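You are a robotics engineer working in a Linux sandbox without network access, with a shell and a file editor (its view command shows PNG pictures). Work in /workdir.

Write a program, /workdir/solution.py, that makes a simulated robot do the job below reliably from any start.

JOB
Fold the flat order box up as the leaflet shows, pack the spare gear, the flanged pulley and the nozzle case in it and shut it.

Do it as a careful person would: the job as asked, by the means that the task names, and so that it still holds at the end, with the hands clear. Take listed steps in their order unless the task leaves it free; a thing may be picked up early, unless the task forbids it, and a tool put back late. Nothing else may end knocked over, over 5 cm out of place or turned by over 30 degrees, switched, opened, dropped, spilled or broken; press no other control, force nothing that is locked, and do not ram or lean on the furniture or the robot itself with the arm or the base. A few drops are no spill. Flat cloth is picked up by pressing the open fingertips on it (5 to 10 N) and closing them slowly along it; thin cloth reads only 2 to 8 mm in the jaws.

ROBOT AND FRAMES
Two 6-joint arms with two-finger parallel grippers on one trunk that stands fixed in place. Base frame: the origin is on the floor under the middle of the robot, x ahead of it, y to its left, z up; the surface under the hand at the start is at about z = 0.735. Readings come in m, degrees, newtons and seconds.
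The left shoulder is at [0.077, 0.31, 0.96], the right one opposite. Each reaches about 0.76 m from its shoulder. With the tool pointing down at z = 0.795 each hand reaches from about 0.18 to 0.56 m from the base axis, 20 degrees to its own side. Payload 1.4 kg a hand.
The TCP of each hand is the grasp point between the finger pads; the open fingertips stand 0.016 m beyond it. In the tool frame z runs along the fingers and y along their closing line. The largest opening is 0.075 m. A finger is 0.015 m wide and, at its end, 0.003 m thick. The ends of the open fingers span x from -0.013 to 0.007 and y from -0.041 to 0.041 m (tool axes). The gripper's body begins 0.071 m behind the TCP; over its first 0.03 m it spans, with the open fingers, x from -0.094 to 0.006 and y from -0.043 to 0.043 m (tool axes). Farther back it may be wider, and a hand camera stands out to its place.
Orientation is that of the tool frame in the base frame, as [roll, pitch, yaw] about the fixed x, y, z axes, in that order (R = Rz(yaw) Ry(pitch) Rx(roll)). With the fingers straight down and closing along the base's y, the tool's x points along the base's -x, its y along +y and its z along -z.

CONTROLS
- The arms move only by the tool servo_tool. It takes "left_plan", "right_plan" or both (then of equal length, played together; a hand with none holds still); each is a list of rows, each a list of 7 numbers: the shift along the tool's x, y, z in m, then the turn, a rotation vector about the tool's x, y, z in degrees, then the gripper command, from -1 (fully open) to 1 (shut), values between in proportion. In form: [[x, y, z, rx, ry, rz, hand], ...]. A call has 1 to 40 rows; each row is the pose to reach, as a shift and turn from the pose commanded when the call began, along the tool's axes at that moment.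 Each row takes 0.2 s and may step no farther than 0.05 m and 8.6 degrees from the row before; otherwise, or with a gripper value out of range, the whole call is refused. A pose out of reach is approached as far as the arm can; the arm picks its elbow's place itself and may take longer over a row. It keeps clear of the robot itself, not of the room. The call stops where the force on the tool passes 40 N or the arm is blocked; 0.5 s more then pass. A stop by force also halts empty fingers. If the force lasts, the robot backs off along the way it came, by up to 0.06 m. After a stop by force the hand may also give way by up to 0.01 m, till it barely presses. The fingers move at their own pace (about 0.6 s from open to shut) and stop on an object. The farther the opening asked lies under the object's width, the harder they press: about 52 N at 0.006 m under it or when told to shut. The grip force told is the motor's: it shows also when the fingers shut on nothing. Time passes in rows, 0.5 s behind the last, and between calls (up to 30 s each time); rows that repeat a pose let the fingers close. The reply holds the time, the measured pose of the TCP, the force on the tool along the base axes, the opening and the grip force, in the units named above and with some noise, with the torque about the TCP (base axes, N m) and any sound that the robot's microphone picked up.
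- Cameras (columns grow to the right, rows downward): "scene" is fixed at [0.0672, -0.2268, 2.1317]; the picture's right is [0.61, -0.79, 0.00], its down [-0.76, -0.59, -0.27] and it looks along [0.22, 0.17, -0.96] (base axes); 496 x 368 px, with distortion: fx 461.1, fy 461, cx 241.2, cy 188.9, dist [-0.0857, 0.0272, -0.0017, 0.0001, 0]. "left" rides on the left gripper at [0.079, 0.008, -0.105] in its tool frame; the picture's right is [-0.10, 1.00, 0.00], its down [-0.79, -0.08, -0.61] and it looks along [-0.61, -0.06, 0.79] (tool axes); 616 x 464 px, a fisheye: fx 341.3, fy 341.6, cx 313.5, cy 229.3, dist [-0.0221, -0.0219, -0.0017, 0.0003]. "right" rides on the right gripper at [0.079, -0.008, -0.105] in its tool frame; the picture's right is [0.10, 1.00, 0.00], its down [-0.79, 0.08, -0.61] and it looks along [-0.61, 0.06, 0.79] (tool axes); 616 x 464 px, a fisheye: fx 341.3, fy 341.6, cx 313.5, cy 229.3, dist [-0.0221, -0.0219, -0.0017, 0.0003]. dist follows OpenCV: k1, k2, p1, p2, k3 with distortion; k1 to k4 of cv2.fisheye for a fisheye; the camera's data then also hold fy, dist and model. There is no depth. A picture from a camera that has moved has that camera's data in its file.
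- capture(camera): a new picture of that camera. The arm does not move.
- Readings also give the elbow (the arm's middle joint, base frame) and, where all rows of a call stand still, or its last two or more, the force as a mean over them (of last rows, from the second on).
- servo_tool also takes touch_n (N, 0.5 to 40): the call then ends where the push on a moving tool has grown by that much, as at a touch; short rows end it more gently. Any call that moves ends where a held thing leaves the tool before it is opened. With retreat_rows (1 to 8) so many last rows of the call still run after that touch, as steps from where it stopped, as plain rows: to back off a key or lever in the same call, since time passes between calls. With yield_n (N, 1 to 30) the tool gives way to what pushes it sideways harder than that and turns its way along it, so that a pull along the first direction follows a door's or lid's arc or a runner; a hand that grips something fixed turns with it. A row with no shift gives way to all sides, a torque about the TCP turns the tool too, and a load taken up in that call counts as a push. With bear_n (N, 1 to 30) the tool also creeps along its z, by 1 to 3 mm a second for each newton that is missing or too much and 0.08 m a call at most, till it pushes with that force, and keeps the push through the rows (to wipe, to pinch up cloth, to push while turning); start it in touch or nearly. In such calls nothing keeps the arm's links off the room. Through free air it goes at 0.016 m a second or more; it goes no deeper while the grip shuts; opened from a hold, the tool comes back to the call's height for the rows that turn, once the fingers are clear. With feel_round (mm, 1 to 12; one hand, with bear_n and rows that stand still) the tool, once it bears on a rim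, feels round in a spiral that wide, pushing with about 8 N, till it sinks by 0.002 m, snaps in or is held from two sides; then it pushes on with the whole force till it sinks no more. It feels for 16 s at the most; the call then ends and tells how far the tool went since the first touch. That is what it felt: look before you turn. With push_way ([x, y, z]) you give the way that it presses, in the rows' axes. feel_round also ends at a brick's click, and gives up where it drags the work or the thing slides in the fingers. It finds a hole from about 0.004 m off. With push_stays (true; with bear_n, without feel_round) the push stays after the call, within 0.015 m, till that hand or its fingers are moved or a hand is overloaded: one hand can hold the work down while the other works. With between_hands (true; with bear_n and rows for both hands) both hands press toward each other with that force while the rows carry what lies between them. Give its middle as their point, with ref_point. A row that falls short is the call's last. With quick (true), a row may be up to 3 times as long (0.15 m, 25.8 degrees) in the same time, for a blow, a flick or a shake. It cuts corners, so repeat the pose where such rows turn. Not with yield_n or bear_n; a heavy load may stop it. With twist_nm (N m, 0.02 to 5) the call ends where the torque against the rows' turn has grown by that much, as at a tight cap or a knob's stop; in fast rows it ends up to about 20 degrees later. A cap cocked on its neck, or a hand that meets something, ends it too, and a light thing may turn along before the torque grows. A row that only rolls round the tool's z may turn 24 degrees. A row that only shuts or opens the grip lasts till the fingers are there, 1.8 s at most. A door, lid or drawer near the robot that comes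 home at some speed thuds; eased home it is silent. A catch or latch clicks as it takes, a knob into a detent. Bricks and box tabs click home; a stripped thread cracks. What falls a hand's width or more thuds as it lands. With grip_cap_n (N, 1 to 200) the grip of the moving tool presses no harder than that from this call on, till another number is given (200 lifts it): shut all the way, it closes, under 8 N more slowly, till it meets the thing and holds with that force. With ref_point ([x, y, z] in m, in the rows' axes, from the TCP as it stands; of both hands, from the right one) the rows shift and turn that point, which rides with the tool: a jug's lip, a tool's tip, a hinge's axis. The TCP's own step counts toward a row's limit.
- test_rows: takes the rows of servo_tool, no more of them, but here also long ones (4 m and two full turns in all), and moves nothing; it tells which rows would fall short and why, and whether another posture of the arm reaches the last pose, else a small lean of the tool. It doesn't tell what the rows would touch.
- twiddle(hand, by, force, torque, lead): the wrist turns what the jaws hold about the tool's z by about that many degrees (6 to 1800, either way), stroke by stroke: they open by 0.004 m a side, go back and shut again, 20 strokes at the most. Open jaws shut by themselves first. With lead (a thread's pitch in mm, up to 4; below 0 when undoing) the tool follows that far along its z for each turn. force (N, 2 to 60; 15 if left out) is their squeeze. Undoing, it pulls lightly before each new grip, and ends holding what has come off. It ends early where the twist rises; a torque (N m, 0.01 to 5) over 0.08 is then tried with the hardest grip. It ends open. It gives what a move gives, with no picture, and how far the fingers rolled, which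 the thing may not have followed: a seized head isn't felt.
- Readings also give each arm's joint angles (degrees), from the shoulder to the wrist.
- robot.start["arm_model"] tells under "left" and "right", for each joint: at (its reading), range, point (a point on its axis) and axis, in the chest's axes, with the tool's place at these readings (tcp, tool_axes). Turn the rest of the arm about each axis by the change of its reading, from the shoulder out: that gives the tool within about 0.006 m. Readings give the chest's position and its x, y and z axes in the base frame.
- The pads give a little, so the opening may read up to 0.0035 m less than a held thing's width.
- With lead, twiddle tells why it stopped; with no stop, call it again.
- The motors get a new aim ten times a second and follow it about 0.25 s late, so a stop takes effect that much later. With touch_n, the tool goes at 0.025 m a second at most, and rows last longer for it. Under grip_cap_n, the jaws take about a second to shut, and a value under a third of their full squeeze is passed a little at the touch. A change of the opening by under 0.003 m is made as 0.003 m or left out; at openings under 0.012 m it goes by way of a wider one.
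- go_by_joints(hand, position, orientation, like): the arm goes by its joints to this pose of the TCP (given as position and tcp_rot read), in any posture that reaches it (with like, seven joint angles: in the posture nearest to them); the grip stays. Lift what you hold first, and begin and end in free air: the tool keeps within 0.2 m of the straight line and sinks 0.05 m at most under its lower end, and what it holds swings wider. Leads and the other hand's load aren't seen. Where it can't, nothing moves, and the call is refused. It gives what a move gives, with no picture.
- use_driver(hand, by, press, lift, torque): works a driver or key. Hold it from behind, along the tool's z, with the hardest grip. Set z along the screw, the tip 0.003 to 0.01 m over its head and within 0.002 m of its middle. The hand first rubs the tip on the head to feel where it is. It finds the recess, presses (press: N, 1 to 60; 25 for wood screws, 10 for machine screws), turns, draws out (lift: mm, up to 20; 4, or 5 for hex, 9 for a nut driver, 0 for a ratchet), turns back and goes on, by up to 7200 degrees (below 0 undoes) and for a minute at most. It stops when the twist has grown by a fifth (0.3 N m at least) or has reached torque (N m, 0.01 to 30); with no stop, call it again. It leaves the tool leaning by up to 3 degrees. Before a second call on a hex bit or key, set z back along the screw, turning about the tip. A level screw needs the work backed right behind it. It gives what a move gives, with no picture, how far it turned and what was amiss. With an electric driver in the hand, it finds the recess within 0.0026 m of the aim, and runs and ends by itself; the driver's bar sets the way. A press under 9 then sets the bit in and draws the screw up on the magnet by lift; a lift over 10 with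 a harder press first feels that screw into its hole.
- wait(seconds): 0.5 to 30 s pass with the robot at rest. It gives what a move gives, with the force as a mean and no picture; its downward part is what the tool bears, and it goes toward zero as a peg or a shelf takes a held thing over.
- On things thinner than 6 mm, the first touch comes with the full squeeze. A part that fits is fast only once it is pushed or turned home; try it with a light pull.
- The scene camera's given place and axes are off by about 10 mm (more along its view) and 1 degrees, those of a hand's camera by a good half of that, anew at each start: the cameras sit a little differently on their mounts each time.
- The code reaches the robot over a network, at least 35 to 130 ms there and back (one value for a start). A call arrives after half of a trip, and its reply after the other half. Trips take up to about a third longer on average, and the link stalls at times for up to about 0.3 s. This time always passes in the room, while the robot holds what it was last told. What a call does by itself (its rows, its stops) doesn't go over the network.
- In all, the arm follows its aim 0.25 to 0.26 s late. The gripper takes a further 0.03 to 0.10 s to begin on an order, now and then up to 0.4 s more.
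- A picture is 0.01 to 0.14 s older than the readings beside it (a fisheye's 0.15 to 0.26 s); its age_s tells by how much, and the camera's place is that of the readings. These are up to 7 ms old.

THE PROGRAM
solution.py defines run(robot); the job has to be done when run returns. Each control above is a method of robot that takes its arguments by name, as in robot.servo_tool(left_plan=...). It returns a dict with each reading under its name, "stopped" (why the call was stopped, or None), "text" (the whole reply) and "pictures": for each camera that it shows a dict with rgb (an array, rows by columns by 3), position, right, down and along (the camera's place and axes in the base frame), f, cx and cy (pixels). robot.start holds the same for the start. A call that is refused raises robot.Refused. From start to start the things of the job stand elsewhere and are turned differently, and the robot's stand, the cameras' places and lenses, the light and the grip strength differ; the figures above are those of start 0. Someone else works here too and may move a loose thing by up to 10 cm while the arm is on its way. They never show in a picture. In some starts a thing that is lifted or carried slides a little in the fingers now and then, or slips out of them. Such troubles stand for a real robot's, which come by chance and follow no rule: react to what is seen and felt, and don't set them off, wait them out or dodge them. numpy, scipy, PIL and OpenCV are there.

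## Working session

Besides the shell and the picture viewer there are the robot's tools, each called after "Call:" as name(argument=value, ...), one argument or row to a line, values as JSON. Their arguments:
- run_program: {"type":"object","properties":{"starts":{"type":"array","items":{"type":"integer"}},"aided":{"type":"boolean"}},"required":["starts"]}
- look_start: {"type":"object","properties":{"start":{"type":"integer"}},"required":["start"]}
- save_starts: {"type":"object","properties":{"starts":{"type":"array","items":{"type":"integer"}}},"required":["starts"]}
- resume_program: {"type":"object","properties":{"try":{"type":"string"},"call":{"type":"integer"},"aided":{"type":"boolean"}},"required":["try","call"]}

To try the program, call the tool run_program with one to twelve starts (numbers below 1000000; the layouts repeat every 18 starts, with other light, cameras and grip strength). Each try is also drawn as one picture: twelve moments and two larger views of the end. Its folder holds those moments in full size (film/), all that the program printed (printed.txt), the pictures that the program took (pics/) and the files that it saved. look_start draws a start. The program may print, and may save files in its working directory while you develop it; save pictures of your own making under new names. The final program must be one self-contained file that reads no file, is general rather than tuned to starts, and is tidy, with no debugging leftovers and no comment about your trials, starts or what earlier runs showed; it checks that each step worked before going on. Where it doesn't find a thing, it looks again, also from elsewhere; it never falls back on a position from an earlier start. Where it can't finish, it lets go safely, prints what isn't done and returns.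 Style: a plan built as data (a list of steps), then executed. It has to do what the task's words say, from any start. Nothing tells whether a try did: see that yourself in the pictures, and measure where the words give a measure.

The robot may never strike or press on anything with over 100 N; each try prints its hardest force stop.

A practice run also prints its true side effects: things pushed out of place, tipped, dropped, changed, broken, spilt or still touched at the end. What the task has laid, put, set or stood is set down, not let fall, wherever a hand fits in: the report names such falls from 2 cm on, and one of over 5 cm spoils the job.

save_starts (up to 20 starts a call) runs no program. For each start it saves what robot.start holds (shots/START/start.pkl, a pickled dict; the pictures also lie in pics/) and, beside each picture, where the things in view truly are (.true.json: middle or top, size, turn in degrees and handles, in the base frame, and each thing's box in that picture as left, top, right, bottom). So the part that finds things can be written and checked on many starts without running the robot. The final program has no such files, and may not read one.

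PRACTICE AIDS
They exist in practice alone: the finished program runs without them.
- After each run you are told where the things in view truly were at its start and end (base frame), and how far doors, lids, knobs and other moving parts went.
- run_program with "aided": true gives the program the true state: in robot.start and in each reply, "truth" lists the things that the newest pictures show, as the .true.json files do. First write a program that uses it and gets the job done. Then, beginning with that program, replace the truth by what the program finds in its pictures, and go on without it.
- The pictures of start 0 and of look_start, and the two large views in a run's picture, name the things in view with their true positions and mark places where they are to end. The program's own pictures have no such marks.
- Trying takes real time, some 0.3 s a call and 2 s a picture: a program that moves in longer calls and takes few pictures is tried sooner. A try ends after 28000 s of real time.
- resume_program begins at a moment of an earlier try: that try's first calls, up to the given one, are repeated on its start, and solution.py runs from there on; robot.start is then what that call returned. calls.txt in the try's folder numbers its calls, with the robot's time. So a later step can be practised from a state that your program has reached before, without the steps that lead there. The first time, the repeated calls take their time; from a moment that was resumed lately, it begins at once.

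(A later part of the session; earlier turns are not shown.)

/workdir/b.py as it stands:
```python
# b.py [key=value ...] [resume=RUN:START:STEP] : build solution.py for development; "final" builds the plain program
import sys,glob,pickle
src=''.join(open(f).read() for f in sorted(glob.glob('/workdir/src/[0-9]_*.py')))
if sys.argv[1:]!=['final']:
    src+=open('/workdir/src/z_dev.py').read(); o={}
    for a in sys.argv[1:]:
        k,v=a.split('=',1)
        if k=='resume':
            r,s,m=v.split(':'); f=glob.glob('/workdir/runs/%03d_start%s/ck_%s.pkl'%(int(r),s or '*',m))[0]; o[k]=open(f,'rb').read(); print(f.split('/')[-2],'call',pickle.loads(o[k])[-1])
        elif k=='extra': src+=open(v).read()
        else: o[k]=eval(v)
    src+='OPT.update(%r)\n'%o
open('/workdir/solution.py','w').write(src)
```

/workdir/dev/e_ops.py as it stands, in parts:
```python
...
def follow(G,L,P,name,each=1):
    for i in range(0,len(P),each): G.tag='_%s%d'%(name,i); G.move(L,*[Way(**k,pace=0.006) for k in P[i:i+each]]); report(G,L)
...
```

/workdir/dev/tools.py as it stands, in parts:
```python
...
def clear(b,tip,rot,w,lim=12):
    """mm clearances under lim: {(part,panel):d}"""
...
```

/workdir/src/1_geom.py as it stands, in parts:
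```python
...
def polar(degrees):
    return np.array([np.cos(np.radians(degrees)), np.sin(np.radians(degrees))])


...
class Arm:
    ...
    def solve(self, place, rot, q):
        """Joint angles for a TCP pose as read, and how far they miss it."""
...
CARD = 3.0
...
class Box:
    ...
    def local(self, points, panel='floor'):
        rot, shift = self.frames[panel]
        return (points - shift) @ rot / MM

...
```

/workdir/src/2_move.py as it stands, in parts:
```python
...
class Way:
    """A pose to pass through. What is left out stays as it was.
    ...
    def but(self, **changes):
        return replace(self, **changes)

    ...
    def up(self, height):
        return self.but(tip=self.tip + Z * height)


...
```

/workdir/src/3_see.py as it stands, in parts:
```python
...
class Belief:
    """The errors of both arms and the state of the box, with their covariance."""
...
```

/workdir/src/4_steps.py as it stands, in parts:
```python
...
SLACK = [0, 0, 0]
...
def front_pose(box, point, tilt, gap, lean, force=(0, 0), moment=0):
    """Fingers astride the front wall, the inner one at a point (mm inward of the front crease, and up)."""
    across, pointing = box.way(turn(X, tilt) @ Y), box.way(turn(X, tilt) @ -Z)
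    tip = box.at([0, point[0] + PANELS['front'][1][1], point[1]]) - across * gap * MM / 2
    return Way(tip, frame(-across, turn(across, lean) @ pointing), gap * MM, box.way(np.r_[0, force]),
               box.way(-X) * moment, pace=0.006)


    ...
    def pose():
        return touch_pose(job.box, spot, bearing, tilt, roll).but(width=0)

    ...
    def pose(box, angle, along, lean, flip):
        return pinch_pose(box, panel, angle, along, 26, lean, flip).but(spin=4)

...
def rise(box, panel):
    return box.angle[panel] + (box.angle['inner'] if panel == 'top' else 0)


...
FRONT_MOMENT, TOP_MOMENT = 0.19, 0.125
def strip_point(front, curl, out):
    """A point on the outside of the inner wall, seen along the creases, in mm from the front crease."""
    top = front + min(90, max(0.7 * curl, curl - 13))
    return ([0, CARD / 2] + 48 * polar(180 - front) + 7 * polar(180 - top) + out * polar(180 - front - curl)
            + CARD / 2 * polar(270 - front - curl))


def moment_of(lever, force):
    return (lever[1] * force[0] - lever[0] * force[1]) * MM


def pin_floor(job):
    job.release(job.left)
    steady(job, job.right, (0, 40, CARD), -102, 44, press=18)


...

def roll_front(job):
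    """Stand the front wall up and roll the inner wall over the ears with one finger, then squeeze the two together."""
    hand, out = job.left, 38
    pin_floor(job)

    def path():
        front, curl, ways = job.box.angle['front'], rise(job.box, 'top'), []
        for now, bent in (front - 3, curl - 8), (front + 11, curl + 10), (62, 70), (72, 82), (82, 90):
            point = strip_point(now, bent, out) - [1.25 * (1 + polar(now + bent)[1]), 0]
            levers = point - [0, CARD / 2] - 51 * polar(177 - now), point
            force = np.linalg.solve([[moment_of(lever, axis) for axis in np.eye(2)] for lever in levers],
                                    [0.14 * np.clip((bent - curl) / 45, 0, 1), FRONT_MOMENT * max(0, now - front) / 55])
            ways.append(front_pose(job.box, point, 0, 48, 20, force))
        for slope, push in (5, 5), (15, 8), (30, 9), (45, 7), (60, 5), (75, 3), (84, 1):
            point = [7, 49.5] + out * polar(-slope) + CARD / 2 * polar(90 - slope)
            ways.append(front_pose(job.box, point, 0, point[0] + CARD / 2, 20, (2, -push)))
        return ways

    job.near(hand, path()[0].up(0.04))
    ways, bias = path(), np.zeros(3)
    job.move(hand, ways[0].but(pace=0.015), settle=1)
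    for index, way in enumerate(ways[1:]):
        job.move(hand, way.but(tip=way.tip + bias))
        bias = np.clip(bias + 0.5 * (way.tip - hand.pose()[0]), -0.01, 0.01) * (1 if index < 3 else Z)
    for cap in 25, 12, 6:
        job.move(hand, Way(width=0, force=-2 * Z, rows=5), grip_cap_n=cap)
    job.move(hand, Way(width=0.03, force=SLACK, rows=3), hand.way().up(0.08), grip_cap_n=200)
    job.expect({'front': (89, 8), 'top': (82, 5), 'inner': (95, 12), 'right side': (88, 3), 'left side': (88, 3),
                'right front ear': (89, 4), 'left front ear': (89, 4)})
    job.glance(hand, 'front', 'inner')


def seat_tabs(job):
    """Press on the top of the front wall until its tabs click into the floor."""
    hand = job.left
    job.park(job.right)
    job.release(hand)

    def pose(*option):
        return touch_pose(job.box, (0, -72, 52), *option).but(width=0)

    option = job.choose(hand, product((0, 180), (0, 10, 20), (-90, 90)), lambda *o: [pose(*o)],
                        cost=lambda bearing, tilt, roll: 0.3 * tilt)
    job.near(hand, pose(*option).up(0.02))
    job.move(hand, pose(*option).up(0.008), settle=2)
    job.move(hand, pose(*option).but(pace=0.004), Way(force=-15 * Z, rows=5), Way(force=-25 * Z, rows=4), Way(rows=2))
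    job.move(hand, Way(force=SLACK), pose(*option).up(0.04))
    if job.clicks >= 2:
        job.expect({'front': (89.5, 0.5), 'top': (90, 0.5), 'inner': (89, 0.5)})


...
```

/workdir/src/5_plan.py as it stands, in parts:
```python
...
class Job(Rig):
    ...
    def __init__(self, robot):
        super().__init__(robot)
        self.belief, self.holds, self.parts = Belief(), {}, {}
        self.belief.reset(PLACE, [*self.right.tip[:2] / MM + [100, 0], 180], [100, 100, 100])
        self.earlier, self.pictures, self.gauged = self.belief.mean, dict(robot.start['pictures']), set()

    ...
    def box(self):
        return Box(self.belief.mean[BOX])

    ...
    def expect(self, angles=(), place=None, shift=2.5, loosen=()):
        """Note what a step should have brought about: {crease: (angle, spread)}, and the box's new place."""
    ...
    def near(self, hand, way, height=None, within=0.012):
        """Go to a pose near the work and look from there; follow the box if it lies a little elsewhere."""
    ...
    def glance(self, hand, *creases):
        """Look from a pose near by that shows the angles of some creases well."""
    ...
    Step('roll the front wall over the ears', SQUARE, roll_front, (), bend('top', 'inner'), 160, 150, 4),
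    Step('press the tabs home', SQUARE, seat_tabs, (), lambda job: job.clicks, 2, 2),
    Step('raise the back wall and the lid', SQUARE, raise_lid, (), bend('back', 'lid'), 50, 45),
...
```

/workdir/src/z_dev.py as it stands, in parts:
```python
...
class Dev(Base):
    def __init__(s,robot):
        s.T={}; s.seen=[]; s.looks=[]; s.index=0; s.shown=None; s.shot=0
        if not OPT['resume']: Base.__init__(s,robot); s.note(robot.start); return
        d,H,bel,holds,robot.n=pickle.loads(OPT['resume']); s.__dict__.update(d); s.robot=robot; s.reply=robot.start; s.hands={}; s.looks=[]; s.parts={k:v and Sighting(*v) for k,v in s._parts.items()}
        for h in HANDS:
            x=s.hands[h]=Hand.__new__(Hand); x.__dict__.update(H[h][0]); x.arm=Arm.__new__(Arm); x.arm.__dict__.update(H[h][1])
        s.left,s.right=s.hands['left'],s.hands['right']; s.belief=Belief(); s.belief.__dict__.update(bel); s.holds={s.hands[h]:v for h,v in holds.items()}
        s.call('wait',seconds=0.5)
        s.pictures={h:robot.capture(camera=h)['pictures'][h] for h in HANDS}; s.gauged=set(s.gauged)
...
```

Call:
resume_program(
  try="079_start7",
  call=253,
  aided=true,
)

```text
start 7: the program ran to its end; ended at 643 s after 35 calls; force stops 0; side effects: order box is still touched; picture: runs/085_start7/film.png
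truly, at the start (base frame, m): flat order box middle [0.505, -0.191, 0.736], turned 164.0 degrees; spare gear middle [0.437, 0.154, 0.754], turned -96.0 degrees; flat order box inside top [0.505, -0.193, 0.738], turned 164.0 degrees; flanged pulley middle [0.52, 0.145, 0.754], turned -96.0 degrees; nozzle case middle [0.602, 0.135, 0.754], turned -92.0 degrees; flat order box right side middle [0.394, -0.16, 0.736], turned to 0.0 degrees (shut 90.0, open 0.0); order board middle [0.515, 0.145, 0.74], turned -96.0 degrees; flat order box right back ear middle [0.367, -0.256, 0.736], turned to 0.0 degrees (shut 90.0, open 0.0); flat order box right front ear middle [0.423, -0.061, 0.736], turned to -0.0 degrees (shut 90.0, open 0.0); flat order box right lid wing middle [0.349, -0.354, 0.736], turned to 0.0 degrees (shut 90.0, open 0.0); flat order box back wall middle [0.478, -0.288, 0.736], turned to -0.0 degrees (shut 90.0, open 0.0); flat order box front wall middle [0.533, -0.095, 0.736], turned to -0.0 degrees (shut 90.0, open 0.0); flat order box wall top middle [0.541, -0.068, 0.736], turned to -0.0 degrees (shut 90.0, open 0.0); flat order box inner wall middle [0.548, -0.042, 0.736], turned to 0.0 degrees (shut 90.0, open 0.0); flat order box lid middle [0.451, -0.38, 0.736], turned to 0.0 degrees (shut 90.0, open 0.0); flat order box left side middle [0.617, -0.223, 0.736], turned to 0.0 degrees (shut 90.0, open 0.0)
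truly, at the end (base frame, m): flat order box middle [0.393, -0.15, 0.736], turned -168.0 degrees; spare gear middle [0.437, 0.154, 0.754], turned -96.0 degrees; flat order box inside top [0.394, -0.151, 0.738], turned -168.0 degrees; flanged pulley middle [0.52, 0.145, 0.754], turned -96.0 degrees; nozzle case middle [0.602, 0.135, 0.754], turned -92.0 degrees; flat order box back wall middle [0.414, -0.248, 0.736], turned to 0.2 degrees (shut 90.0, open 0.0); flat order box right back ear middle [0.346, -0.238, 0.76], turned to 82.3 degrees (shut 90.0, open 0.0); flat order box left back ear middle [0.472, -0.211, 0.76], turned to 83.6 degrees (shut 90.0, open 0.0); flat order box right side middle [0.304, -0.169, 0.761], turned to 90.0 degrees (shut 90.0, open 0.0); flat order box wall top middle [0.378, -0.078, 0.785], turned to 82.9 degrees (shut 90.0, open 0.0); flat order box left side middle [0.483, -0.131, 0.761], turned to 90.0 degrees (shut 90.0, open 0.0); flat order box inner wall middle [0.379, -0.082, 0.762], turned to 96.2 degrees (shut 90.0, open 0.0); flat order box front wall middle [0.377, -0.075, 0.761], turned to 89.4 degrees (shut 90.0, open 0.0); flat order box left front ear middle [0.439, -0.065, 0.761], turned to 89.6 degrees (shut 90.0, open 0.0); flat order box lid middle [0.434, -0.342, 0.737], turned to -0.2 degrees (shut 90.0, open 0.0); flat order box right lid wing middle [0.332, -0.367, 0.737], turned to 0.0 degrees (shut 90.0, open 0.0)
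truly, parts that move: flat order box right side turns from 90 (shut) to 0 (open) degrees: 0 at the start, 0 to 90 on the way, 90 at the end; flat order box right back ear turns from 90 (shut) to 0 (open) degrees: 0 at the start, 0 to 82.3 on the way, 82.3 at the end; flat order box right front ear turns from 90 (shut) to 0 (open) degrees: -0 at the start, -0 to 100.9 on the way, 89.6 at the end; flat order box right lid wing turns from 90 (shut) to 0 (open) degrees: 0 at the start, 0 to 0 on the way, 0 at the end; flat order box back wall turns from 90 (shut) to 0 (open) degrees: -0 at the start, -0 to 0.3 on the way, 0.2 at the end; flat order box front wall turns from 90 (shut) to 0 (open) degrees: -0 at the start, -0 to 90.5 on the way, 89.4 at the end; flat order box wall top turns from 90 (shut) to 0 (open) degrees: -0 at the start, -0 to 98.3 on the way, 82.9 at the end; flat order box inner wall turns from 90 (shut) to 0 (open) degrees: 0 at the start, 0 to 117.7 on the way, 96.2 at the end
```

```bash
cd /workdir && d=$(ls -d runs/* | tail -1); tail -n +17 $d/log.txt | cut -c1-160 | head -60
```

```text
     l 1,-62,25 e -1,-1,-2 F 0,2,-4 w28 i=48 
     l 1,-71,27 e -1,1,-1 F 0,0,0 w9 t=68 i=112 
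200 f,t,i [ 90.5  68.3 111.7] grip 58.1 gap 0.009 tilt -3.6
     l 0,-71,27 e 0,-2,-2 F 0,0,-4 w9 t=62 i=118 
200 f,t,i [ 90.3  61.9 117.7] grip 58.1 gap 0.0086 tilt 2.4
     l 1,-71,27 e -1,-2,-1 F 0,-1,-3 w9 t=67 i=113 
200 f,t,i [ 90.5  67.1 112.8] grip 58.1 gap 0.0086 tilt -3.0
   !! heard: click, click
     l 0,-72,25 e 0,-1,0 F 0,0,-17 w9 t=80 i=101 
12 f,t,i [ 90.5  79.7 100.7] grip 14.2 gap 0.0094 tilt -1.6
     l 2,-73,9 e -2,0,17 F 1,-1,-11 w9 t=83 i=97 
7 f,t,i [89.6 83.3 97.2] grip 6.6 gap 0.0094 tilt -0.1
     l 3,-73,7 e -3,0,18 F 1,-2,-14 w9 
7 f,t,i [89.6 83.3 97.1] grip 6.0 gap 0.0094 tilt 0.2
     l 0,-76,102 e 0,3,4 F 0,0,3 w30 
     l 43,-29,117 e 0,1,-1 F 0,0,1 w30 
  l287 n150 .87 f~87 t~82(5) i~99(5) rfe~82 lfe~89(6) |  | E -1,1,0 i+3 rfe-8
13 press the tabs home (call 287, 638s) 
TROUBLE stop 
```

```bash
cd /workdir && python3 - <<'EOF'
s=open('src/4_steps.py').read()
a=s.index("def roll_front(job):"); b=s.index("def seat_tabs(job):")
s=s[:a]+'''def roll_front(job):
    """Stand the front wall up and roll the inner wall over the ears with one finger, then squeeze the two together."""
    hand, out = job.left, 38
    pin_floor(job)

    def by_inner_wall(front, curl):
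        for now, bent in (front - 3, curl - 8), (front + 11, curl + 10), (62, 70), (72, 82), (82, 90):
            point = strip_point(now, bent, out) - [1.25 * (1 + polar(now + bent)[1]), 0]
            levers = point - [0, CARD / 2] - 51 * polar(177 - now), point
            force = np.linalg.solve([[moment_of(lever, axis) for axis in np.eye(2)] for lever in levers],
                                    [0.14 * np.clip((bent - curl) / 45, 0, 1), FRONT_MOMENT * max(0, now - front) / 55])
            yield front_pose(job.box, point, 0, 48, 20, force)

    def by_outer_wall(front):
        for now, tilt, gap in (front - 20, 0, 75), (70, 0, 75), (90, 0, 75), (90, 25, 75), (90, 25, 48), (90, 8, 48):
            outer = [0, CARD / 2] + 35 * polar(180 - now) + CARD / 2 * polar(270 - now)
            yield front_pose(job.box, outer + gap * polar(tilt), tilt, gap, 20, (4 * max(0, now - front) / 40, 0))

    def path():
        front, curl = job.box.angle['front'], rise(job.box, 'top')
        ways = list(by_inner_wall(front, curl) if curl < 75 else by_outer_wall(front))
        for slope, push, tilt in ((5, 5, 0), (15, 8, 0), (30, 9, 0), (45, 7, -2), (60, 5, -4))[2 * (curl >= 75):]:
            point = [7, 49.5] + out * polar(-slope) + CARD / 2 * polar(90 - slope)
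            ways.append(front_pose(job.box, point, tilt, point[0] + CARD / 2, 20, (2, -push)))
        return ways

    def squeeze(tilt, gap, push, cap):
        high = job.box.local(hand.pose()[0])[2]
        job.move(hand, front_pose(job.box, (gap - CARD / 2, high), tilt, gap, 20, (0, -push)).but(width=0, rows=6),
                 grip_cap_n=cap)

    job.near(hand, path()[0].up(0.04 + 0.03 * (rise(job.box, 'top') >= 75)))
    ways, bias = path(), np.zeros(3)
    job.move(hand, ways[0].but(pace=0.015), settle=1)
    for index, way in enumerate(ways[1:]):
        job.move(hand, way.but(tip=way.tip + bias))
        bias = np.clip(bias + 0.5 * (way.tip - hand.pose()[0]), -0.01, 0.01) * (1 if index < 3 else Z)
    for tilt in -4, 2, 6:
        squeeze(tilt, 13, 2, 200)
        if hand.gap < 0.011:
            break
    squeeze(-3, 10, 16, 11)
    job.move(hand, Way(width=0.03, force=SLACK, rows=3), hand.way().up(0.08), grip_cap_n=200)
    job.expect({'front': (89, 8), 'top': (82, 5), 'inner': (95, 12), 'right side': (88, 3), 'left side': (88, 3),
                'right front ear': (89, 4), 'left front ear': (89, 4)})
    job.glance(hand, 'front', 'inner')


'''+s[b:]
s=s.replace('''    if job.clicks >= 2:
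        job.expect(''','''    job.locked = job.clicks >= 2
    if job.locked:
        job.expect(''')
open('src/4_steps.py','w').write(s)
s=open('src/5_plan.py').read()
s=s.replace("seat_tabs, (), lambda job: job.clicks, 2, 2)","seat_tabs, (), lambda job: job.locked)").replace("self.belief, self.holds, self.parts = Belief(), {}, {}","self.belief, self.holds, self.parts, self.locked = Belief(), {}, {}, False")
open('src/5_plan.py','w').write(s)
s=open('src/z_dev.py').read()
s=s.replace("s.__dict__.update(d);","s.locked=d['index']>13; s.__dict__.update(d);")
open('src/z_dev.py','w').write(s)
open('exp/r3.py','w').write('''
_mv=Dev.move; FIRST=[1]
def move(s,hand,*w,**k):
    if FIRST and k.get('grip_cap_n') and s.index==12:
        if w[0].width==0: k['grip_cap_n']=15
        else: FIRST.clear()
    _mv(s,hand,*w,**k)
Dev.move=move
''')
EOF
python3 b.py verbose=1 stop=14 resume=79:7:12 extra=exp/r3.py
```

```text
079_start7 call 253
```

Call:
resume_program(
  try="079_start7",
  call=253,
  aided=true,
)

```text
start 7: the program ran to its end; ended at 721 s after 72 calls; force stops 0; side effects: none; picture: runs/086_start7/film.png
truly, at the start (base frame, m): flat order box middle [0.505, -0.191, 0.736], turned 164.0 degrees; spare gear middle [0.437, 0.154, 0.754], turned -96.0 degrees; flat order box inside top [0.505, -0.193, 0.738], turned 164.0 degrees; flanged pulley middle [0.52, 0.145, 0.754], turned -96.0 degrees; nozzle case middle [0.602, 0.135, 0.754], turned -92.0 degrees; flat order box right side middle [0.394, -0.16, 0.736], turned to 0.0 degrees (shut 90.0, open 0.0); order board middle [0.515, 0.145, 0.74], turned -96.0 degrees; flat order box right back ear middle [0.367, -0.256, 0.736], turned to 0.0 degrees (shut 90.0, open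 0.0); flat order box right front ear middle [0.423, -0.061, 0.736], turned to -0.0 degrees (shut 90.0, open 0.0); flat order box right lid wing middle [0.349, -0.354, 0.736], turned to 0.0 degrees (shut 90.0, open 0.0); flat order box back wall middle [0.478, -0.288, 0.736], turned to -0.0 degrees (shut 90.0, open 0.0); flat order box front wall middle [0.533, -0.095, 0.736], turned to -0.0 degrees (shut 90.0, open 0.0); flat order box wall top middle [0.541, -0.068, 0.736], turned to -0.0 degrees (shut 90.0, open 0.0); flat order box inner wall middle [0.548, -0.042, 0.736], turned to 0.0 degrees (shut 90.0, open 0.0); flat order box lid middle [0.451, -0.38, 0.736], turned to 0.0 degrees (shut 90.0, open 0.0); flat order box left side middle [0.617, -0.223, 0.736], turned to 0.0 degrees (shut 90.0, open 0.0)
truly, at the end (base frame, m): flat order box middle [0.394, -0.153, 0.736], turned -168.0 degrees; spare gear middle [0.437, 0.154, 0.754], turned -96.0 degrees; flat order box inside top [0.394, -0.154, 0.738], turned -168.0 degrees; flanged pulley middle [0.52, 0.145, 0.754], turned -96.0 degrees; nozzle case middle [0.602, 0.135, 0.754], turned -92.0 degrees; flat order box wall top middle [0.378, -0.081, 0.785], turned to 90.2 degrees (shut 90.0, open 0.0); flat order box inner wall middle [0.379, -0.084, 0.761], turned to 89.0 degrees (shut 90.0, open 0.0); flat order box front wall middle [0.378, -0.077, 0.761], turned to 89.4 degrees (shut 90.0, open 0.0); flat order box right side middle [0.304, -0.172, 0.761], turned to 89.2 degrees (shut 90.0, open 0.0); flat order box left side middle [0.483, -0.133, 0.761], turned to 89.2 degrees (shut 90.0, open 0.0); flat order box right back ear middle [0.346, -0.241, 0.761], turned to 82.2 degrees (shut 90.0,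 open 0.0); flat order box left back ear middle [0.473, -0.214, 0.761], turned to 83.6 degrees (shut 90.0, open 0.0); flat order box back wall middle [0.415, -0.251, 0.737], turned to 0.1 degrees (shut 90.0, open 0.0); flat order box right lid wing middle [0.332, -0.37, 0.737], turned to 0.0 degrees (shut 90.0, open 0.0); order board middle [0.515, 0.145, 0.74], turned -96.0 degrees; flat order box lid middle [0.435, -0.345, 0.737], turned to -0.1 degrees (shut 90.0, open 0.0)
truly, parts that move: flat order box right side turns from 90 (shut) to 0 (open) degrees: 0 at the start, 0 to 91 on the way, 89.2 at the end; flat order box right back ear turns from 90 (shut) to 0 (open) degrees: 0 at the start, 0 to 82.3 on the way, 82.2 at the end; flat order box right front ear turns from 90 (shut) to 0 (open) degrees: -0 at the start, -0 to 100.1 on the way, 89.6 at the end; flat order box right lid wing turns from 90 (shut) to 0 (open) degrees: 0 at the start, 0 to 0 on the way, 0 at the end; flat order box back wall turns from 90 (shut) to 0 (open) degrees: -0 at the start, -0 to 0.2 on the way, 0.1 at the end; flat order box front wall turns from 90 (shut) to 0 (open) degrees: -0 at the start, -0 to 90.6 on the way, 89.4 at the end; flat order box wall top turns from 90 (shut) to 0 (open) degrees: -0 at the start, -0 to 98.5 on the way, 90.2 at the end; flat order box inner wall turns from 90 (shut) to 0 (open) degrees: 0 at the start, 0 to 104 on the way, 89 at the end
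```

```bash
cd /workdir && d=$(ls -d runs/* | tail -1); tail -n +17 $d/log.txt | cut -c1-160 | head -70
```

```text
   !! stopped in row 2 (left hand): the held thing left the tool; the commanded pose is now the measured one
     l 2,-63,27 e -2,-1,-2 F 0,2,-5 w27 i=48 
     r 2,35,8 e -2,5,-2 F 0,0,-20 w0 
     l 2,-63,27 e -2,-1,-2 F 0,2,-5 w27 
     l -1,-67,27 e 1,-4,0 F 0,-1,-1 w21 i=58 
     l -1,-68,27 e 1,-3,0 F 0,0,-1 w18 i=62 
     l -1,-68,28 e 1,-3,-1 F 0,0,-3 w18 f=89 
     l 2,-68,27 e -2,-5,1 F 0,-1,-13 w19 t=97 
     l 2,-74,102 e -2,1,6 F 1,-1,5 w30 f=52 t=49 i=36 rfe=87 ls=88 lfe=86 
     l 35,-72,113 e -2,0,3 F 0,-1,2 w30 
  l280 n125 .91 f~50 t~88(5) i~-8(6) rfe~85 lfe~81(6) |  | E 1,1,0 t+39 i-44 lfe-5
     l 1,-69,87 e -1,-1,0 F 0,0,-1 w75 
  l282 n97 .86 t~88(5) i~-8(6) lfe~81(6) |  | E 1,1,0 t+39 i-44 lfe-5
     l 2,-89,19 e -2,19,-2 F -1,3,-5 w75 f=11 t=51 rfe=81 lfe=78 
     l 2,-89,13 e -2,19,4 F -1,5,-5 w75 f=5 t=54 
     l 3,-76,34 e -3,23,0 F 0,6,-2 w75 f=31 t=75 rs=88 ls=86 
     l 4,-50,53 e -5,20,-17 F -2,8,-7 w74 f=59 t=65 i=32 rfe=86 lfe=86 
     l -2,-8,63 e -2,-25,-19 F 0,1,1 w74 f=79 t=70 i=52 rs=91 rfe=89 ls=90 lfe=89 
     l -3,-34,54 e -1,-29,-17 F 1,-3,4 w48 f=31 t=48 i=36 rfe=85 ls=88 lfe=82 
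     l -1,-20,44 e 1,-34,-14 F 0,0,0 w48 
     l 9,-50,8 e -9,-7,14 F 0,-1,-3 w41 f=29 t=46 
     l 9,-52,7 e -9,-7,19 F 0,-1,1 w37 
     l 8,-57,11 e -8,-7,17 F 0,-1,2 w28 
     l 4,-63,7 e -4,-8,5 F -1,-2,0 w0 
     l 5,-63,6 e -5,-10,1 F -1,-1,-16 w0 
     l 4,-73,81 e -4,0,6 F 0,-1,5 w30 f=27 
     l 35,-73,113 e -2,1,4 F 0,0,2 w30 
  l297 n146 .92 f~33 t~48(5) i~23(5) rfe~84 lfe~81 |  | E -1,3,0 f+7 i-11
     l 2,-146,103 e -2,1,7 F 0,0,1 w48 
  l299 n117 .92 f~28 t~51(4) i~26(4) |  | E 1,4,0 t+5 i-8
     l 1,-84,7 e -1,10,-2 F 0,1,0 w75 f=24 rs=89 rfe=83 lfe=80 
     l 1,-83,7 e -1,9,-2 F -1,3,-3 w75 
     l 0,-40,37 e 0,-13,-3 F 0,3,0 w75 f=87 rs=86 rfe=89 ls=83 lfe=90 
     l 0,-37,37 e 0,-9,-2 F 1,5,2 w75 f=90 rfe=91 lfe=94 
     l 0,-42,53 e 0,-10,-2 F 1,3,4 w75 
     l 0,-64,43 e 0,-2,2 F 0,5,2 w49 @393,-152,192 f=68 i=64 rfe=87 lfe=86 
     l 1,-53,38 e -1,-1,2 F 1,5,3 w50 f=83 t=50 i=61 rfe=89 ls=85 lfe=89 
   !! stopped in row 4 (left hand): the held thing left the tool; the commanded pose is now the measured one
     l 4,-57,12 e -4,0,21 F 1,0,-3 w42 t=60 i=76 rs=89 ls=89 
     r 4,36,9 e -2,3,-2 F 0,0,-21 w0 
     l 4,-57,12 e -4,0,21 F 1,0,-3 w42 
     l 5,-59,9 e -5,0,25 F 1,0,2 w36 f=86 t=64 i=81 
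     l 5,-62,8 e -5,-1,20 F 0,0,1 w29 f=89 t=73 i=84 
     l 3,-71,7 e -3,-1,2 F -1,-1,1 w9 f=90 t=76 i=104 
   !! heard: click, click
     l 4,-71,7 e -4,-2,1 F -1,0,-16 w9 t=80 i=101 
     l 0,-76,82 e 0,3,6 F 0,0,3 w30 i=99 
     l 34,-73,113 e 0,0,4 F 0,0,1 w30 
  l315 n119 .92 f~89 t~89(5) i~100(5) rfe~89(6) lfe~89(6) |  | E 0,4,0 t+10
13 press the tabs home (call 315, 695s) 
     r 4,38,51 e -3,-2,5 F 1,1,5 w0 
     r 181,256,219 e -1,3,-4 F 0,0,0 w75 
   # left 20 180,20,90
     l 0,-71,74 e 0,-1,-2 F 0,0,-1 w0 
  l319 n110 .98 t~89(4) i~100(4) rfe~89(6) lfe~89(6) |  | E -2,2,0 t+9
     l 1,-71,61 e -1,-1,-1 F 0,0,0 w0 
     l 1,-71,60 e -1,-1,1 F 0,0,0 w0 
     l 1,-71,61 e -1,-1,0 F 0,0,1 w0 
     l 3,-73,51 e -3,1,2 F 0,0,-24 w0 t=90 i=89 
     l 1,-73,87 e -1,1,6 F 0,0,1 w0 
14 raise the back wall and the lid (call 324, 720s) 
TROUBLE stop 
```

```bash
cd /workdir && python3 - <<'EOF'
s=open('src/4_steps.py').read()
a=s.index("def roll_front(job):"); b=s.index("def seat_tabs(job):")
s=s[:a]+'''def follow(job, hand, ways, axes):
    """Go through poses one by one, and make up along some axes for what the hand fell behind at the last."""
    bias = np.zeros(3)
    for way, along in zip(ways, axes):
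        job.move(hand, way.but(tip=way.tip + bias))
        bias = np.clip(bias + 0.5 * (way.tip - hand.pose()[0]), -0.01, 0.01) * along


def roll_front(job):
    """Stand the front wall up and roll the inner wall over the ears with one finger, then squeeze the two together.

    An inner wall that is already bent far over gives the finger no hold: then the other finger stands the wall up.
    """
    hand, out, bent_over = job.left, 38, rise(job.box, 'top') > 70
    pin_floor(job)

    def by_inner_wall(front, curl):
        for now, bent in (front - 3, curl - 8), (front + 11, curl + 10), (62, 70), (72, 82), (82, 90):
            point = strip_point(now, bent, out) - [1.25 * (1 + polar(now + bent)[1]), 0]
            levers = point - [0, CARD / 2] - 51 * polar(177 - now), point
            moments = 0.14 * np.clip((bent - curl) / 45, 0, 1), FRONT_MOMENT * max(0, now - front) / 55
            force = np.linalg.solve([[moment_of(lever, axis) for axis in np.eye(2)] for lever in levers], moments)
            yield front_pose(job.box, point, 0, 48, 20, force)

    def by_outer_wall(front, _):
        yield front_pose(job.box, (62 - 50 * polar(front)[0], 35 * polar(front)[1]), 0, 75, 20)
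        for now, tilt, gap in (front, 0, 75), (70, 0, 75), (90, 0, 75), (90, 25, 75), (90, 25, 48), (90, 8, 48):
            outer = [0, CARD / 2] + 35 * polar(180 - now) + CARD / 2 * polar(270 - now)
            yield front_pose(job.box, outer + gap * polar(tilt), tilt, gap, 20, (4 * (now - front) / (90 - front), 0))

    def rising():
        return list((by_outer_wall if bent_over else by_inner_wall)(job.box.angle['front'], rise(job.box, 'top')))

    def rolling():
        for slope, push, tilt in ((5, 5, 0), (15, 8, 0), (30, 9, 0), (45, 7, -2), (60, 5, -4))[2 * bent_over:]:
            point = [7, 49.5] + out * polar(-slope) + CARD / 2 * polar(90 - slope)
            yield front_pose(job.box, point, tilt, point[0] + CARD / 2, 20, (2, -push / (1 + bent_over)))

    def squeeze(tilt, gap, push, cap):
        way = front_pose(job.box, (gap - CARD / 2, job.box.local(hand.pose()[0])[2]), tilt, gap, 20, (0, -push))
        job.move(hand, way.but(width=0, rows=6), grip_cap_n=cap)

    job.near(hand, rising()[0].up(0.04 + 0.03 * bent_over))
    first, *ways = *rising(), *rolling()
    job.move(hand, first.but(pace=0.015), settle=1)
    follow(job, hand, ways, [0] * len(ways) if bent_over else [1] * 3 + [Z] * len(ways))
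    for tilt in -4, 2, 6:
        squeeze(tilt, 13, 2, 200)
        if hand.gap < 0.011:
            break
    squeeze(-3, 10, 16, 11)
    job.move(hand, Way(width=0.03, force=SLACK, rows=3), hand.way().up(0.08), grip_cap_n=200)
    job.expect({'front': (89, 8), 'top': (82, 5), 'inner': (95, 12), 'right side': (88, 3), 'left side': (88, 3),
                'right front ear': (89, 4), 'left front ear': (89, 4)})
    job.glance(hand, 'front', 'inner')


'''+s[b:]
open('src/4_steps.py','w').write(s)
EOF
python3 b.py verbose=1 stop=13 resume=79:7:12 extra=exp/r3.py
```

```text
079_start7 call 253
```

Call:
resume_program(
  try="079_start7",
  call=253,
  aided=true,
)

```text
start 7: the program ran to its end; ended at 668 s after 46 calls; force stops 0; side effects: order box is still touched; picture: runs/087_start7/film.png
truly, at the start (base frame, m): flat order box middle [0.505, -0.191, 0.736], turned 164.0 degrees; spare gear middle [0.437, 0.154, 0.754], turned -96.0 degrees; flat order box inside top [0.505, -0.193, 0.738], turned 164.0 degrees; flanged pulley middle [0.52, 0.145, 0.754], turned -96.0 degrees; nozzle case middle [0.602, 0.135, 0.754], turned -92.0 degrees; flat order box right side middle [0.394, -0.16, 0.736], turned to 0.0 degrees (shut 90.0, open 0.0); order board middle [0.515, 0.145, 0.74], turned -96.0 degrees; flat order box right back ear middle [0.367, -0.256, 0.736], turned to 0.0 degrees (shut 90.0, open 0.0); flat order box right front ear middle [0.423, -0.061, 0.736], turned to -0.0 degrees (shut 90.0, open 0.0); flat order box right lid wing middle [0.349, -0.354, 0.736], turned to 0.0 degrees (shut 90.0, open 0.0); flat order box back wall middle [0.478, -0.288, 0.736], turned to -0.0 degrees (shut 90.0, open 0.0); flat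 order box front wall middle [0.533, -0.095, 0.736], turned to -0.0 degrees (shut 90.0, open 0.0); flat order box wall top middle [0.541, -0.068, 0.736], turned to -0.0 degrees (shut 90.0, open 0.0); flat order box inner wall middle [0.548, -0.042, 0.736], turned to 0.0 degrees (shut 90.0, open 0.0); flat order box lid middle [0.451, -0.38, 0.736], turned to 0.0 degrees (shut 90.0, open 0.0); flat order box left side middle [0.617, -0.223, 0.736], turned to 0.0 degrees (shut 90.0, open 0.0)
truly, at the end (base frame, m): flat order box middle [0.393, -0.151, 0.736], turned -168.0 degrees; spare gear middle [0.437, 0.154, 0.754], turned -96.0 degrees; flat order box inside top [0.393, -0.152, 0.738], turned -168.0 degrees; flanged pulley middle [0.52, 0.145, 0.754], turned -96.0 degrees; nozzle case middle [0.602, 0.135, 0.754], turned -92.0 degrees; flat order box back wall middle [0.414, -0.249, 0.736], turned to 0.2 degrees (shut 90.0, open 0.0); flat order box right back ear middle [0.345, -0.239, 0.761], turned to 82.2 degrees (shut 90.0, open 0.0); flat order box left back ear middle [0.473, -0.212, 0.761], turned to 83.6 degrees (shut 90.0, open 0.0); flat order box wall top middle [0.378, -0.079, 0.785], turned to 80.7 degrees (shut 90.0, open 0.0); flat order box right side middle [0.303, -0.17, 0.761], turned to 88.9 degrees (shut 90.0, open 0.0); flat order box right front ear middle [0.317, -0.092, 0.761], turned to 89.6 degrees (shut 90.0, open 0.0); flat order box left side middle [0.483, -0.131, 0.761], turned to 88.8 degrees (shut 90.0, open 0.0); flat order box inner wall middle [0.379, -0.082, 0.762], turned to 98.4 degrees (shut 90.0, open 0.0); flat order box front wall middle [0.377, -0.075, 0.761], turned to 89.5 degrees (shut 90.0, open 0.0); flat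 order box left front ear middle [0.439, -0.066, 0.761], turned to 89.6 degrees (shut 90.0, open 0.0); flat order box lid middle [0.434, -0.343, 0.737], turned to -0.2 degrees (shut 90.0, open 0.0)
truly, parts that move: flat order box right side turns from 90 (shut) to 0 (open) degrees: 0 at the start, 0 to 90.2 on the way, 88.9 at the end; flat order box right back ear turns from 90 (shut) to 0 (open) degrees: 0 at the start, 0 to 82.3 on the way, 82.2 at the end; flat order box right front ear turns from 90 (shut) to 0 (open) degrees: -0 at the start, -0 to 101.7 on the way, 89.6 at the end; flat order box right lid wing turns from 90 (shut) to 0 (open) degrees: 0 at the start, 0 to 0 on the way, 0 at the end; flat order box back wall turns from 90 (shut) to 0 (open) degrees: -0 at the start, -0 to 0.3 on the way, 0.2 at the end; flat order box front wall turns from 90 (shut) to 0 (open) degrees: -0 at the start, -0 to 90.5 on the way, 89.5 at the end; flat order box wall top turns from 90 (shut) to 0 (open) degrees: -0 at the start, -0 to 98.4 on the way, 80.7 at the end; flat order box inner wall turns from 90 (shut) to 0 (open) degrees: 0 at the start, 0 to 112.7 on the way, 98.4 at the end
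```

```bash
cd /workdir && d=$(ls -d runs/* | tail -1); tail -n +23 $d/log.txt | cut -c1-160 | head -70
```

```text
     l 1,-74,102 e -1,1,4 F 1,0,4 w30 f=51 t=49 i=37 rfe=87 ls=88 lfe=86 
     l 35,-75,112 e -1,3,5 F 0,0,3 w30 
  l280 n124 .90 f~50 t~68(5) i~14(6) rfe~85 lfe~81(6) |  | E 1,2,0 t+19 i-23 lfe-5
     l -1,-85,92 e 1,1,5 F 0,0,0 w74 
  l282 n94 .92 t~66(4) i~17(6) lfe~81(6) |  | E 1,2,0 t+17 i-20 lfe-5
     l 0,-84,27 e 0,0,-1 F 0,0,-2 w74 
     l -1,-70,27 e 1,7,0 F 0,1,1 w74 
     l -1,-52,37 e 1,-1,-3 F 0,2,-1 w75 f=75 lfe=88 
     l -1,-42,39 e 1,2,-2 F 0,4,2 w74 f=86 rfe=89 
     l -1,-43,52 e 1,-1,0 F 0,4,0 w75 f=90 lfe=90 
     l -1,-64,42 e 1,8,4 F 0,6,0 w49 f=70 t=54 i=59 lfe=88 
     l -1,-56,37 e 1,1,2 F 0,4,1 w49 f=83 t=56 
   !! stopped in row 2 (left hand): the held thing left the tool; the commanded pose is now the measured one
     l 1,-58,25 e -1,1,7 F 1,1,-2 w42 f=87 t=68 i=68 lfe=89 
     r 4,35,9 e -2,4,-2 F 0,0,-21 w0 
     l 1,-58,25 e -1,1,7 F 1,1,-2 w42 
     l 1,-60,20 e -1,0,4 F 0,2,-3 w35 f=90 t=74 i=71 
     l 1,-64,19 e -1,0,0 F 0,2,-2 w27 t=80 i=75 
     l 0,-72,20 e 0,1,-1 F 0,0,-1 w9 t=67 i=113 
   !! heard: click, click
     l 1,-72,19 e -1,-1,2 F 0,0,-16 w9 t=80 i=101 
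     l 1,-74,96 e -1,1,5 F 0,0,3 w30 i=98 
     l 35,-71,115 e -2,-2,2 F 0,0,0 w30 
  l298 n116 .93 f~88 t~82(5) i~96(5) rfe~89(4) lfe~89(4) |  | E 1,2,0 
13 press the tabs home (call 298, 664s) 
TROUBLE stop 
```

```bash
cd /workdir && python3 b.py verbose=0 resume=86:7:14; tail -3 runs/086_start7/calls.txt
```

```text
086_start7 call 324
323 717.6 s servo_tool
324 720.6 s servo_tool
325 720.7 s capture
```

Call:
resume_program(
  try="086_start7",
  call=324,
  aided=true,
)

```text
start 7: the program ran to its end; ended at 1111 s after 174 calls; force stops 0; side effects: none; picture: runs/088_start7/film.png
truly, at the start (base frame, m): flat order box middle [0.505, -0.191, 0.736], turned 164.0 degrees; spare gear middle [0.437, 0.154, 0.754], turned -96.0 degrees; flat order box inside top [0.505, -0.193, 0.738], turned 164.0 degrees; flanged pulley middle [0.52, 0.145, 0.754], turned -96.0 degrees; nozzle case middle [0.602, 0.135, 0.754], turned -92.0 degrees; flat order box right side middle [0.394, -0.16, 0.736], turned to 0.0 degrees (shut 90.0, open 0.0); order board middle [0.515, 0.145, 0.74], turned -96.0 degrees; flat order box right back ear middle [0.367, -0.256, 0.736], turned to 0.0 degrees (shut 90.0, open 0.0); flat order box right front ear middle [0.423, -0.061, 0.736], turned to -0.0 degrees (shut 90.0, open 0.0); flat order box right lid wing middle [0.349, -0.354, 0.736], turned to 0.0 degrees (shut 90.0, open 0.0); flat order box back wall middle [0.478, -0.288, 0.736], turned to -0.0 degrees (shut 90.0, open 0.0); flat order box front wall middle [0.533, -0.095, 0.736], turned to -0.0 degrees (shut 90.0, open 0.0); flat order box wall top middle [0.541, -0.068, 0.736], turned to -0.0 degrees (shut 90.0, open 0.0); flat order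 box inner wall middle [0.548, -0.042, 0.736], turned to 0.0 degrees (shut 90.0, open 0.0); flat order box lid middle [0.451, -0.38, 0.736], turned to 0.0 degrees (shut 90.0, open 0.0); flat order box left side middle [0.617, -0.223, 0.736], turned to 0.0 degrees (shut 90.0, open 0.0)
truly, at the end (base frame, m): flat order box inside top [0.401, -0.094, 0.738], turned 174.0 degrees; order board middle [0.515, 0.145, 0.74], turned -96.0 degrees; flat order box wall top middle [0.409, -0.02, 0.785], turned to 89.9 degrees (shut 90.0, open 0.0); flat order box front wall middle [0.409, -0.016, 0.761], turned to 89.4 degrees (shut 90.0, open 0.0); flat order box lid flap middle [0.408, -0.028, 0.779], turned to 90.5 degrees (shut 90.0, open 0.0); flat order box right back ear middle [0.328, -0.159, 0.761], turned to 89.3 degrees (shut 90.0, open 0.0); flat order box inner wall middle [0.408, -0.023, 0.761], turned to 89.3 degrees (shut 90.0, open 0.0); flat order box back wall middle [0.392, -0.17, 0.761], turned to 86.9 degrees (shut 90.0, open 0.0); flat order box right lid wing middle [0.313, -0.086, 0.774], turned to 87.6 degrees (shut 90.0, open 0.0); flat order box right side middle [0.309, -0.083, 0.761], turned to 89.2 degrees (shut 90.0, open 0.0); flat order box lid middle [0.4, -0.1, 0.791], turned to 87.5 degrees (shut 90.0, open 0.0); flat order box left lid wing middle [0.487, -0.105, 0.774], turned to 90.0 degrees (shut 90.0, open 0.0); flat order box left side middle [0.492, -0.102, 0.761], turned to 89.2 degrees (shut 90.0, open 0.0)
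truly, parts that move: flat order box right side turns from 90 (shut) to 0 (open) degrees: 0 at the start, 0 to 91 on the way, 89.2 at the end; flat order box right back ear turns from 90 (shut) to 0 (open) degrees: 0 at the start, 0 to 90.1 on the way, 89.3 at the end; flat order box right front ear turns from 90 (shut) to 0 (open) degrees: -0 at the start, -0 to 100.1 on the way, 89.6 at the end; flat order box right lid wing turns from 90 (shut) to 0 (open) degrees: 0 at the start, -0.4 to 156.7 on the way, 87.6 at the end; flat order box back wall turns from 90 (shut) to 0 (open) degrees: -0 at the start, -0 to 90.5 on the way, 86.9 at the end; flat order box front wall turns from 90 (shut) to 0 (open) degrees: -0 at the start, -0 to 90.6 on the way, 89.4 at the end; flat order box wall top turns from 90 (shut) to 0 (open) degrees: -0 at the start, -0 to 98.5 on the way, 89.9 at the end; flat order box inner wall turns from 90 (shut) to 0 (open) degrees: 0 at the start, 0 to 104 on the way, 89.3 at the end
```

```bash
cd /workdir && d=$(ls -d runs/* | tail -1); cat $d/log.txt | cut -c1-170 | head -120
```

```text
14 raise the back wall and the lid (call 327, 721s) 
  l329 n153 .89 rfe~89(6) lfe~89(6) |  | E -1,4,0 
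  r341 n158 .96 b~36 l~35 fl~2 rfe~89(6) lfe~89(6) | @397,-150,193 b=35 l=46  | E -2,1,0 l+4
15 fold the right wing in (call 341, 753s) 
  r344 n81 .90 rfe~89(6) lfe~89(6) | @449,-125,133 l=36  | E 0,2,0 b-3
  r349 n98 .88 l~32 rfe~89(6) rw~75 lfe~89(6) | b=32 l=34 rw=79  | E 0,1,0 
16 fold the left wing in (call 349, 786s) 
  r351 n85 .93 rfe~89(6) lfe~89(6) |  | E 0,3,1 
  r356 n125 .85 b~30 rfe~89(6) lfe~89(7) lw~81 | @447,-126,132 fl=-6 lw=81  | E 1,3,0 fl+7
17 set the left wing (call 356, 811s) 
  r358 n95 .88 rfe~89(6) lfe~98 |  | E 1,3,0 l+3 fl+7 lfe+8
  r362 n130 .94 rfe~97 lw~89 | @445,-125,131 fl=-3 lw=91  | E -2,3,0 fl+4 rfe+8 lfe+8
18 set the right wing (call 362, 830s) 
  r364 n92 .87 rw~80 |  | E 0,3,0 fl+4 rfe+7 lfe+8
   !! right hand out of reach, approached as far as the arm can: row 12 (row 12: the arm would meet the other arm; short by 0.01 m and 5.0 degrees)
  RECOVER a move fell short @452,-127,135 rw=87 
  r377 n146 .93 rw~93(13) | b=29  | E -3,0,0 fl+4 rw+6
  r377 n147 .91 b~33 rw~93(13) |  | E -5,2,-1 fl+4 rw+6
19 fold the flap (call 377, 871s) 
  l380 n171 .93 rw~93(13) |  | E -3,2,-1 b+3 l-4 fl+4 rfe+6 lfe+7
  r384 n20 .97 rw~93(13) | @404,-101,174  | E -9,2,2 l-3 fl+4 rfe+6 lfe+7
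   !! right hand out of reach, approached as far as the arm can: row 8 (row 8: the arm would meet the other arm; short by 0.015 m and 2.0 degrees)
  RECOVER a move fell short @402,-103,174 b=33 fl=54 
   !! left hand out of reach, approached as far as the arm can: row 1 (row 1: the arm would meet the other arm; short by 0.02 m and 0.0 degrees)
  r399 n161 .93 b~32 l~35 fl~51 rw~93(13) | @402,-99,174  | E -1,1,0 l+4 rfe+6 rw+6
  r399 n161 .93 b~32 l~36 fl~50 rw~93(13) |  | E -2,1,0 l+5 fl-4 rfe+6 rw+6
20 pack the spare gear (call 399, 928s) 
  part e gear None 437,154,746,84,0
  part e gear 435,155,746,149 437,154,746,84,0
  l405 n91 .96 rw~104 |  | E -2,2,0 fl-4 rfe+6 rw+17 lfe+7
  part e gear 435,157,746,140 437,154,746,84,0
  l410 n158 .86  |  | E -2,2,0 rfe+6 rw+18 lfe+7
  l417 n147 .87  |  | E -1,4,1 l+3 rfe+6 rw+19
  part e gear 357,-117,736,84 359,-119,738,29,0
21 pack the flanged pulley (call 417, 965s) 
  part pulley None 520,145,746,84,0
  part pulley 517,150,746,163 520,145,746,84,0
  l422 n78 .89  |  | E -1,3,1 t+4 fl-4 rfe+6 rw+19 lfe+7
  part pulley 519,146,746,141 520,145,746,84,0
  l427 n136 .85  |  | E -1,3,1 t+4 l+3 rfe+6 lfe+7
  l434 n133 .89 lw~93 |  | E -1,3,0 t+4 rfe+6 lfe+8
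  part pulley 441,-122,736,74 442,-123,738,28,0
22 pack the nozzle case (call 434, 991s) 
  part e case None 602,135,746,88,0
  part e case None 602,135,746,88,0
  part e case 585,141,746,91 602,135,746,88,0
  l441 n0 .0 i~89(4) |  | E -1,3,0 t+4 fl-4 rfe+6 rw+19 lfe+8
  part e case 600,141,746,88 602,135,746,88,0
  l445 n118 .85 i~90(4) |  | E -1,3,0 t+3 rfe+7 lfe+8
  l452 n138 .94 i~90(4) fl~50(4) rw~111 |  | E 0,4,1 b+3 l-4 rfe+7 lfe+8
  part e case 402,-72,736,175 404,-71,738,174,0
23 stand the back wall up (call 452, 1022s) 
  l454 n170 .90 i~90(4) fl~52(3) |  | E -1,4,1 t+3 l+3 rfe+7 rw+24 lfe+8
  r457 n69 .91 i~90(4) | @402,-101,174  | E 0,5,1 rfe+7 rw+24 lfe+8
  r463 n114 .81 i~88(3) b~43 l~37 | b=43 l=37 fl=58 rbe=86  | E -2,4,1 fl-5 rfe+6 lfe+7
24 shut the lid (call 463, 1048s) 
  l466 n58 .90  | @402,-97,174  | E -1,2,1 t+3 l+4 fl-4 rfe+6 rw+26 lfe+7
  r469 n75 .93  |  | E -1,3,1 t+3 l+5 fl-4 rfe+6 rw+26 lfe+7
  l474 n98 .90 l~62 | b=88 l=62 rbe=89 lbe=89  | E -1,4,0 fl-4 rfe+6 rw+27
  l484 n137 .83 l~64 fl~68 | @401,-94,174 b=84 l=68 fl=70  | E -2,4,0 rfe+6 lfe+7
  l496 n89 .91 b~88 l~87 fl~88(5) | b=87 l=88 fl=90  | E -3,3,0 rw+26
LEFT [] 
```

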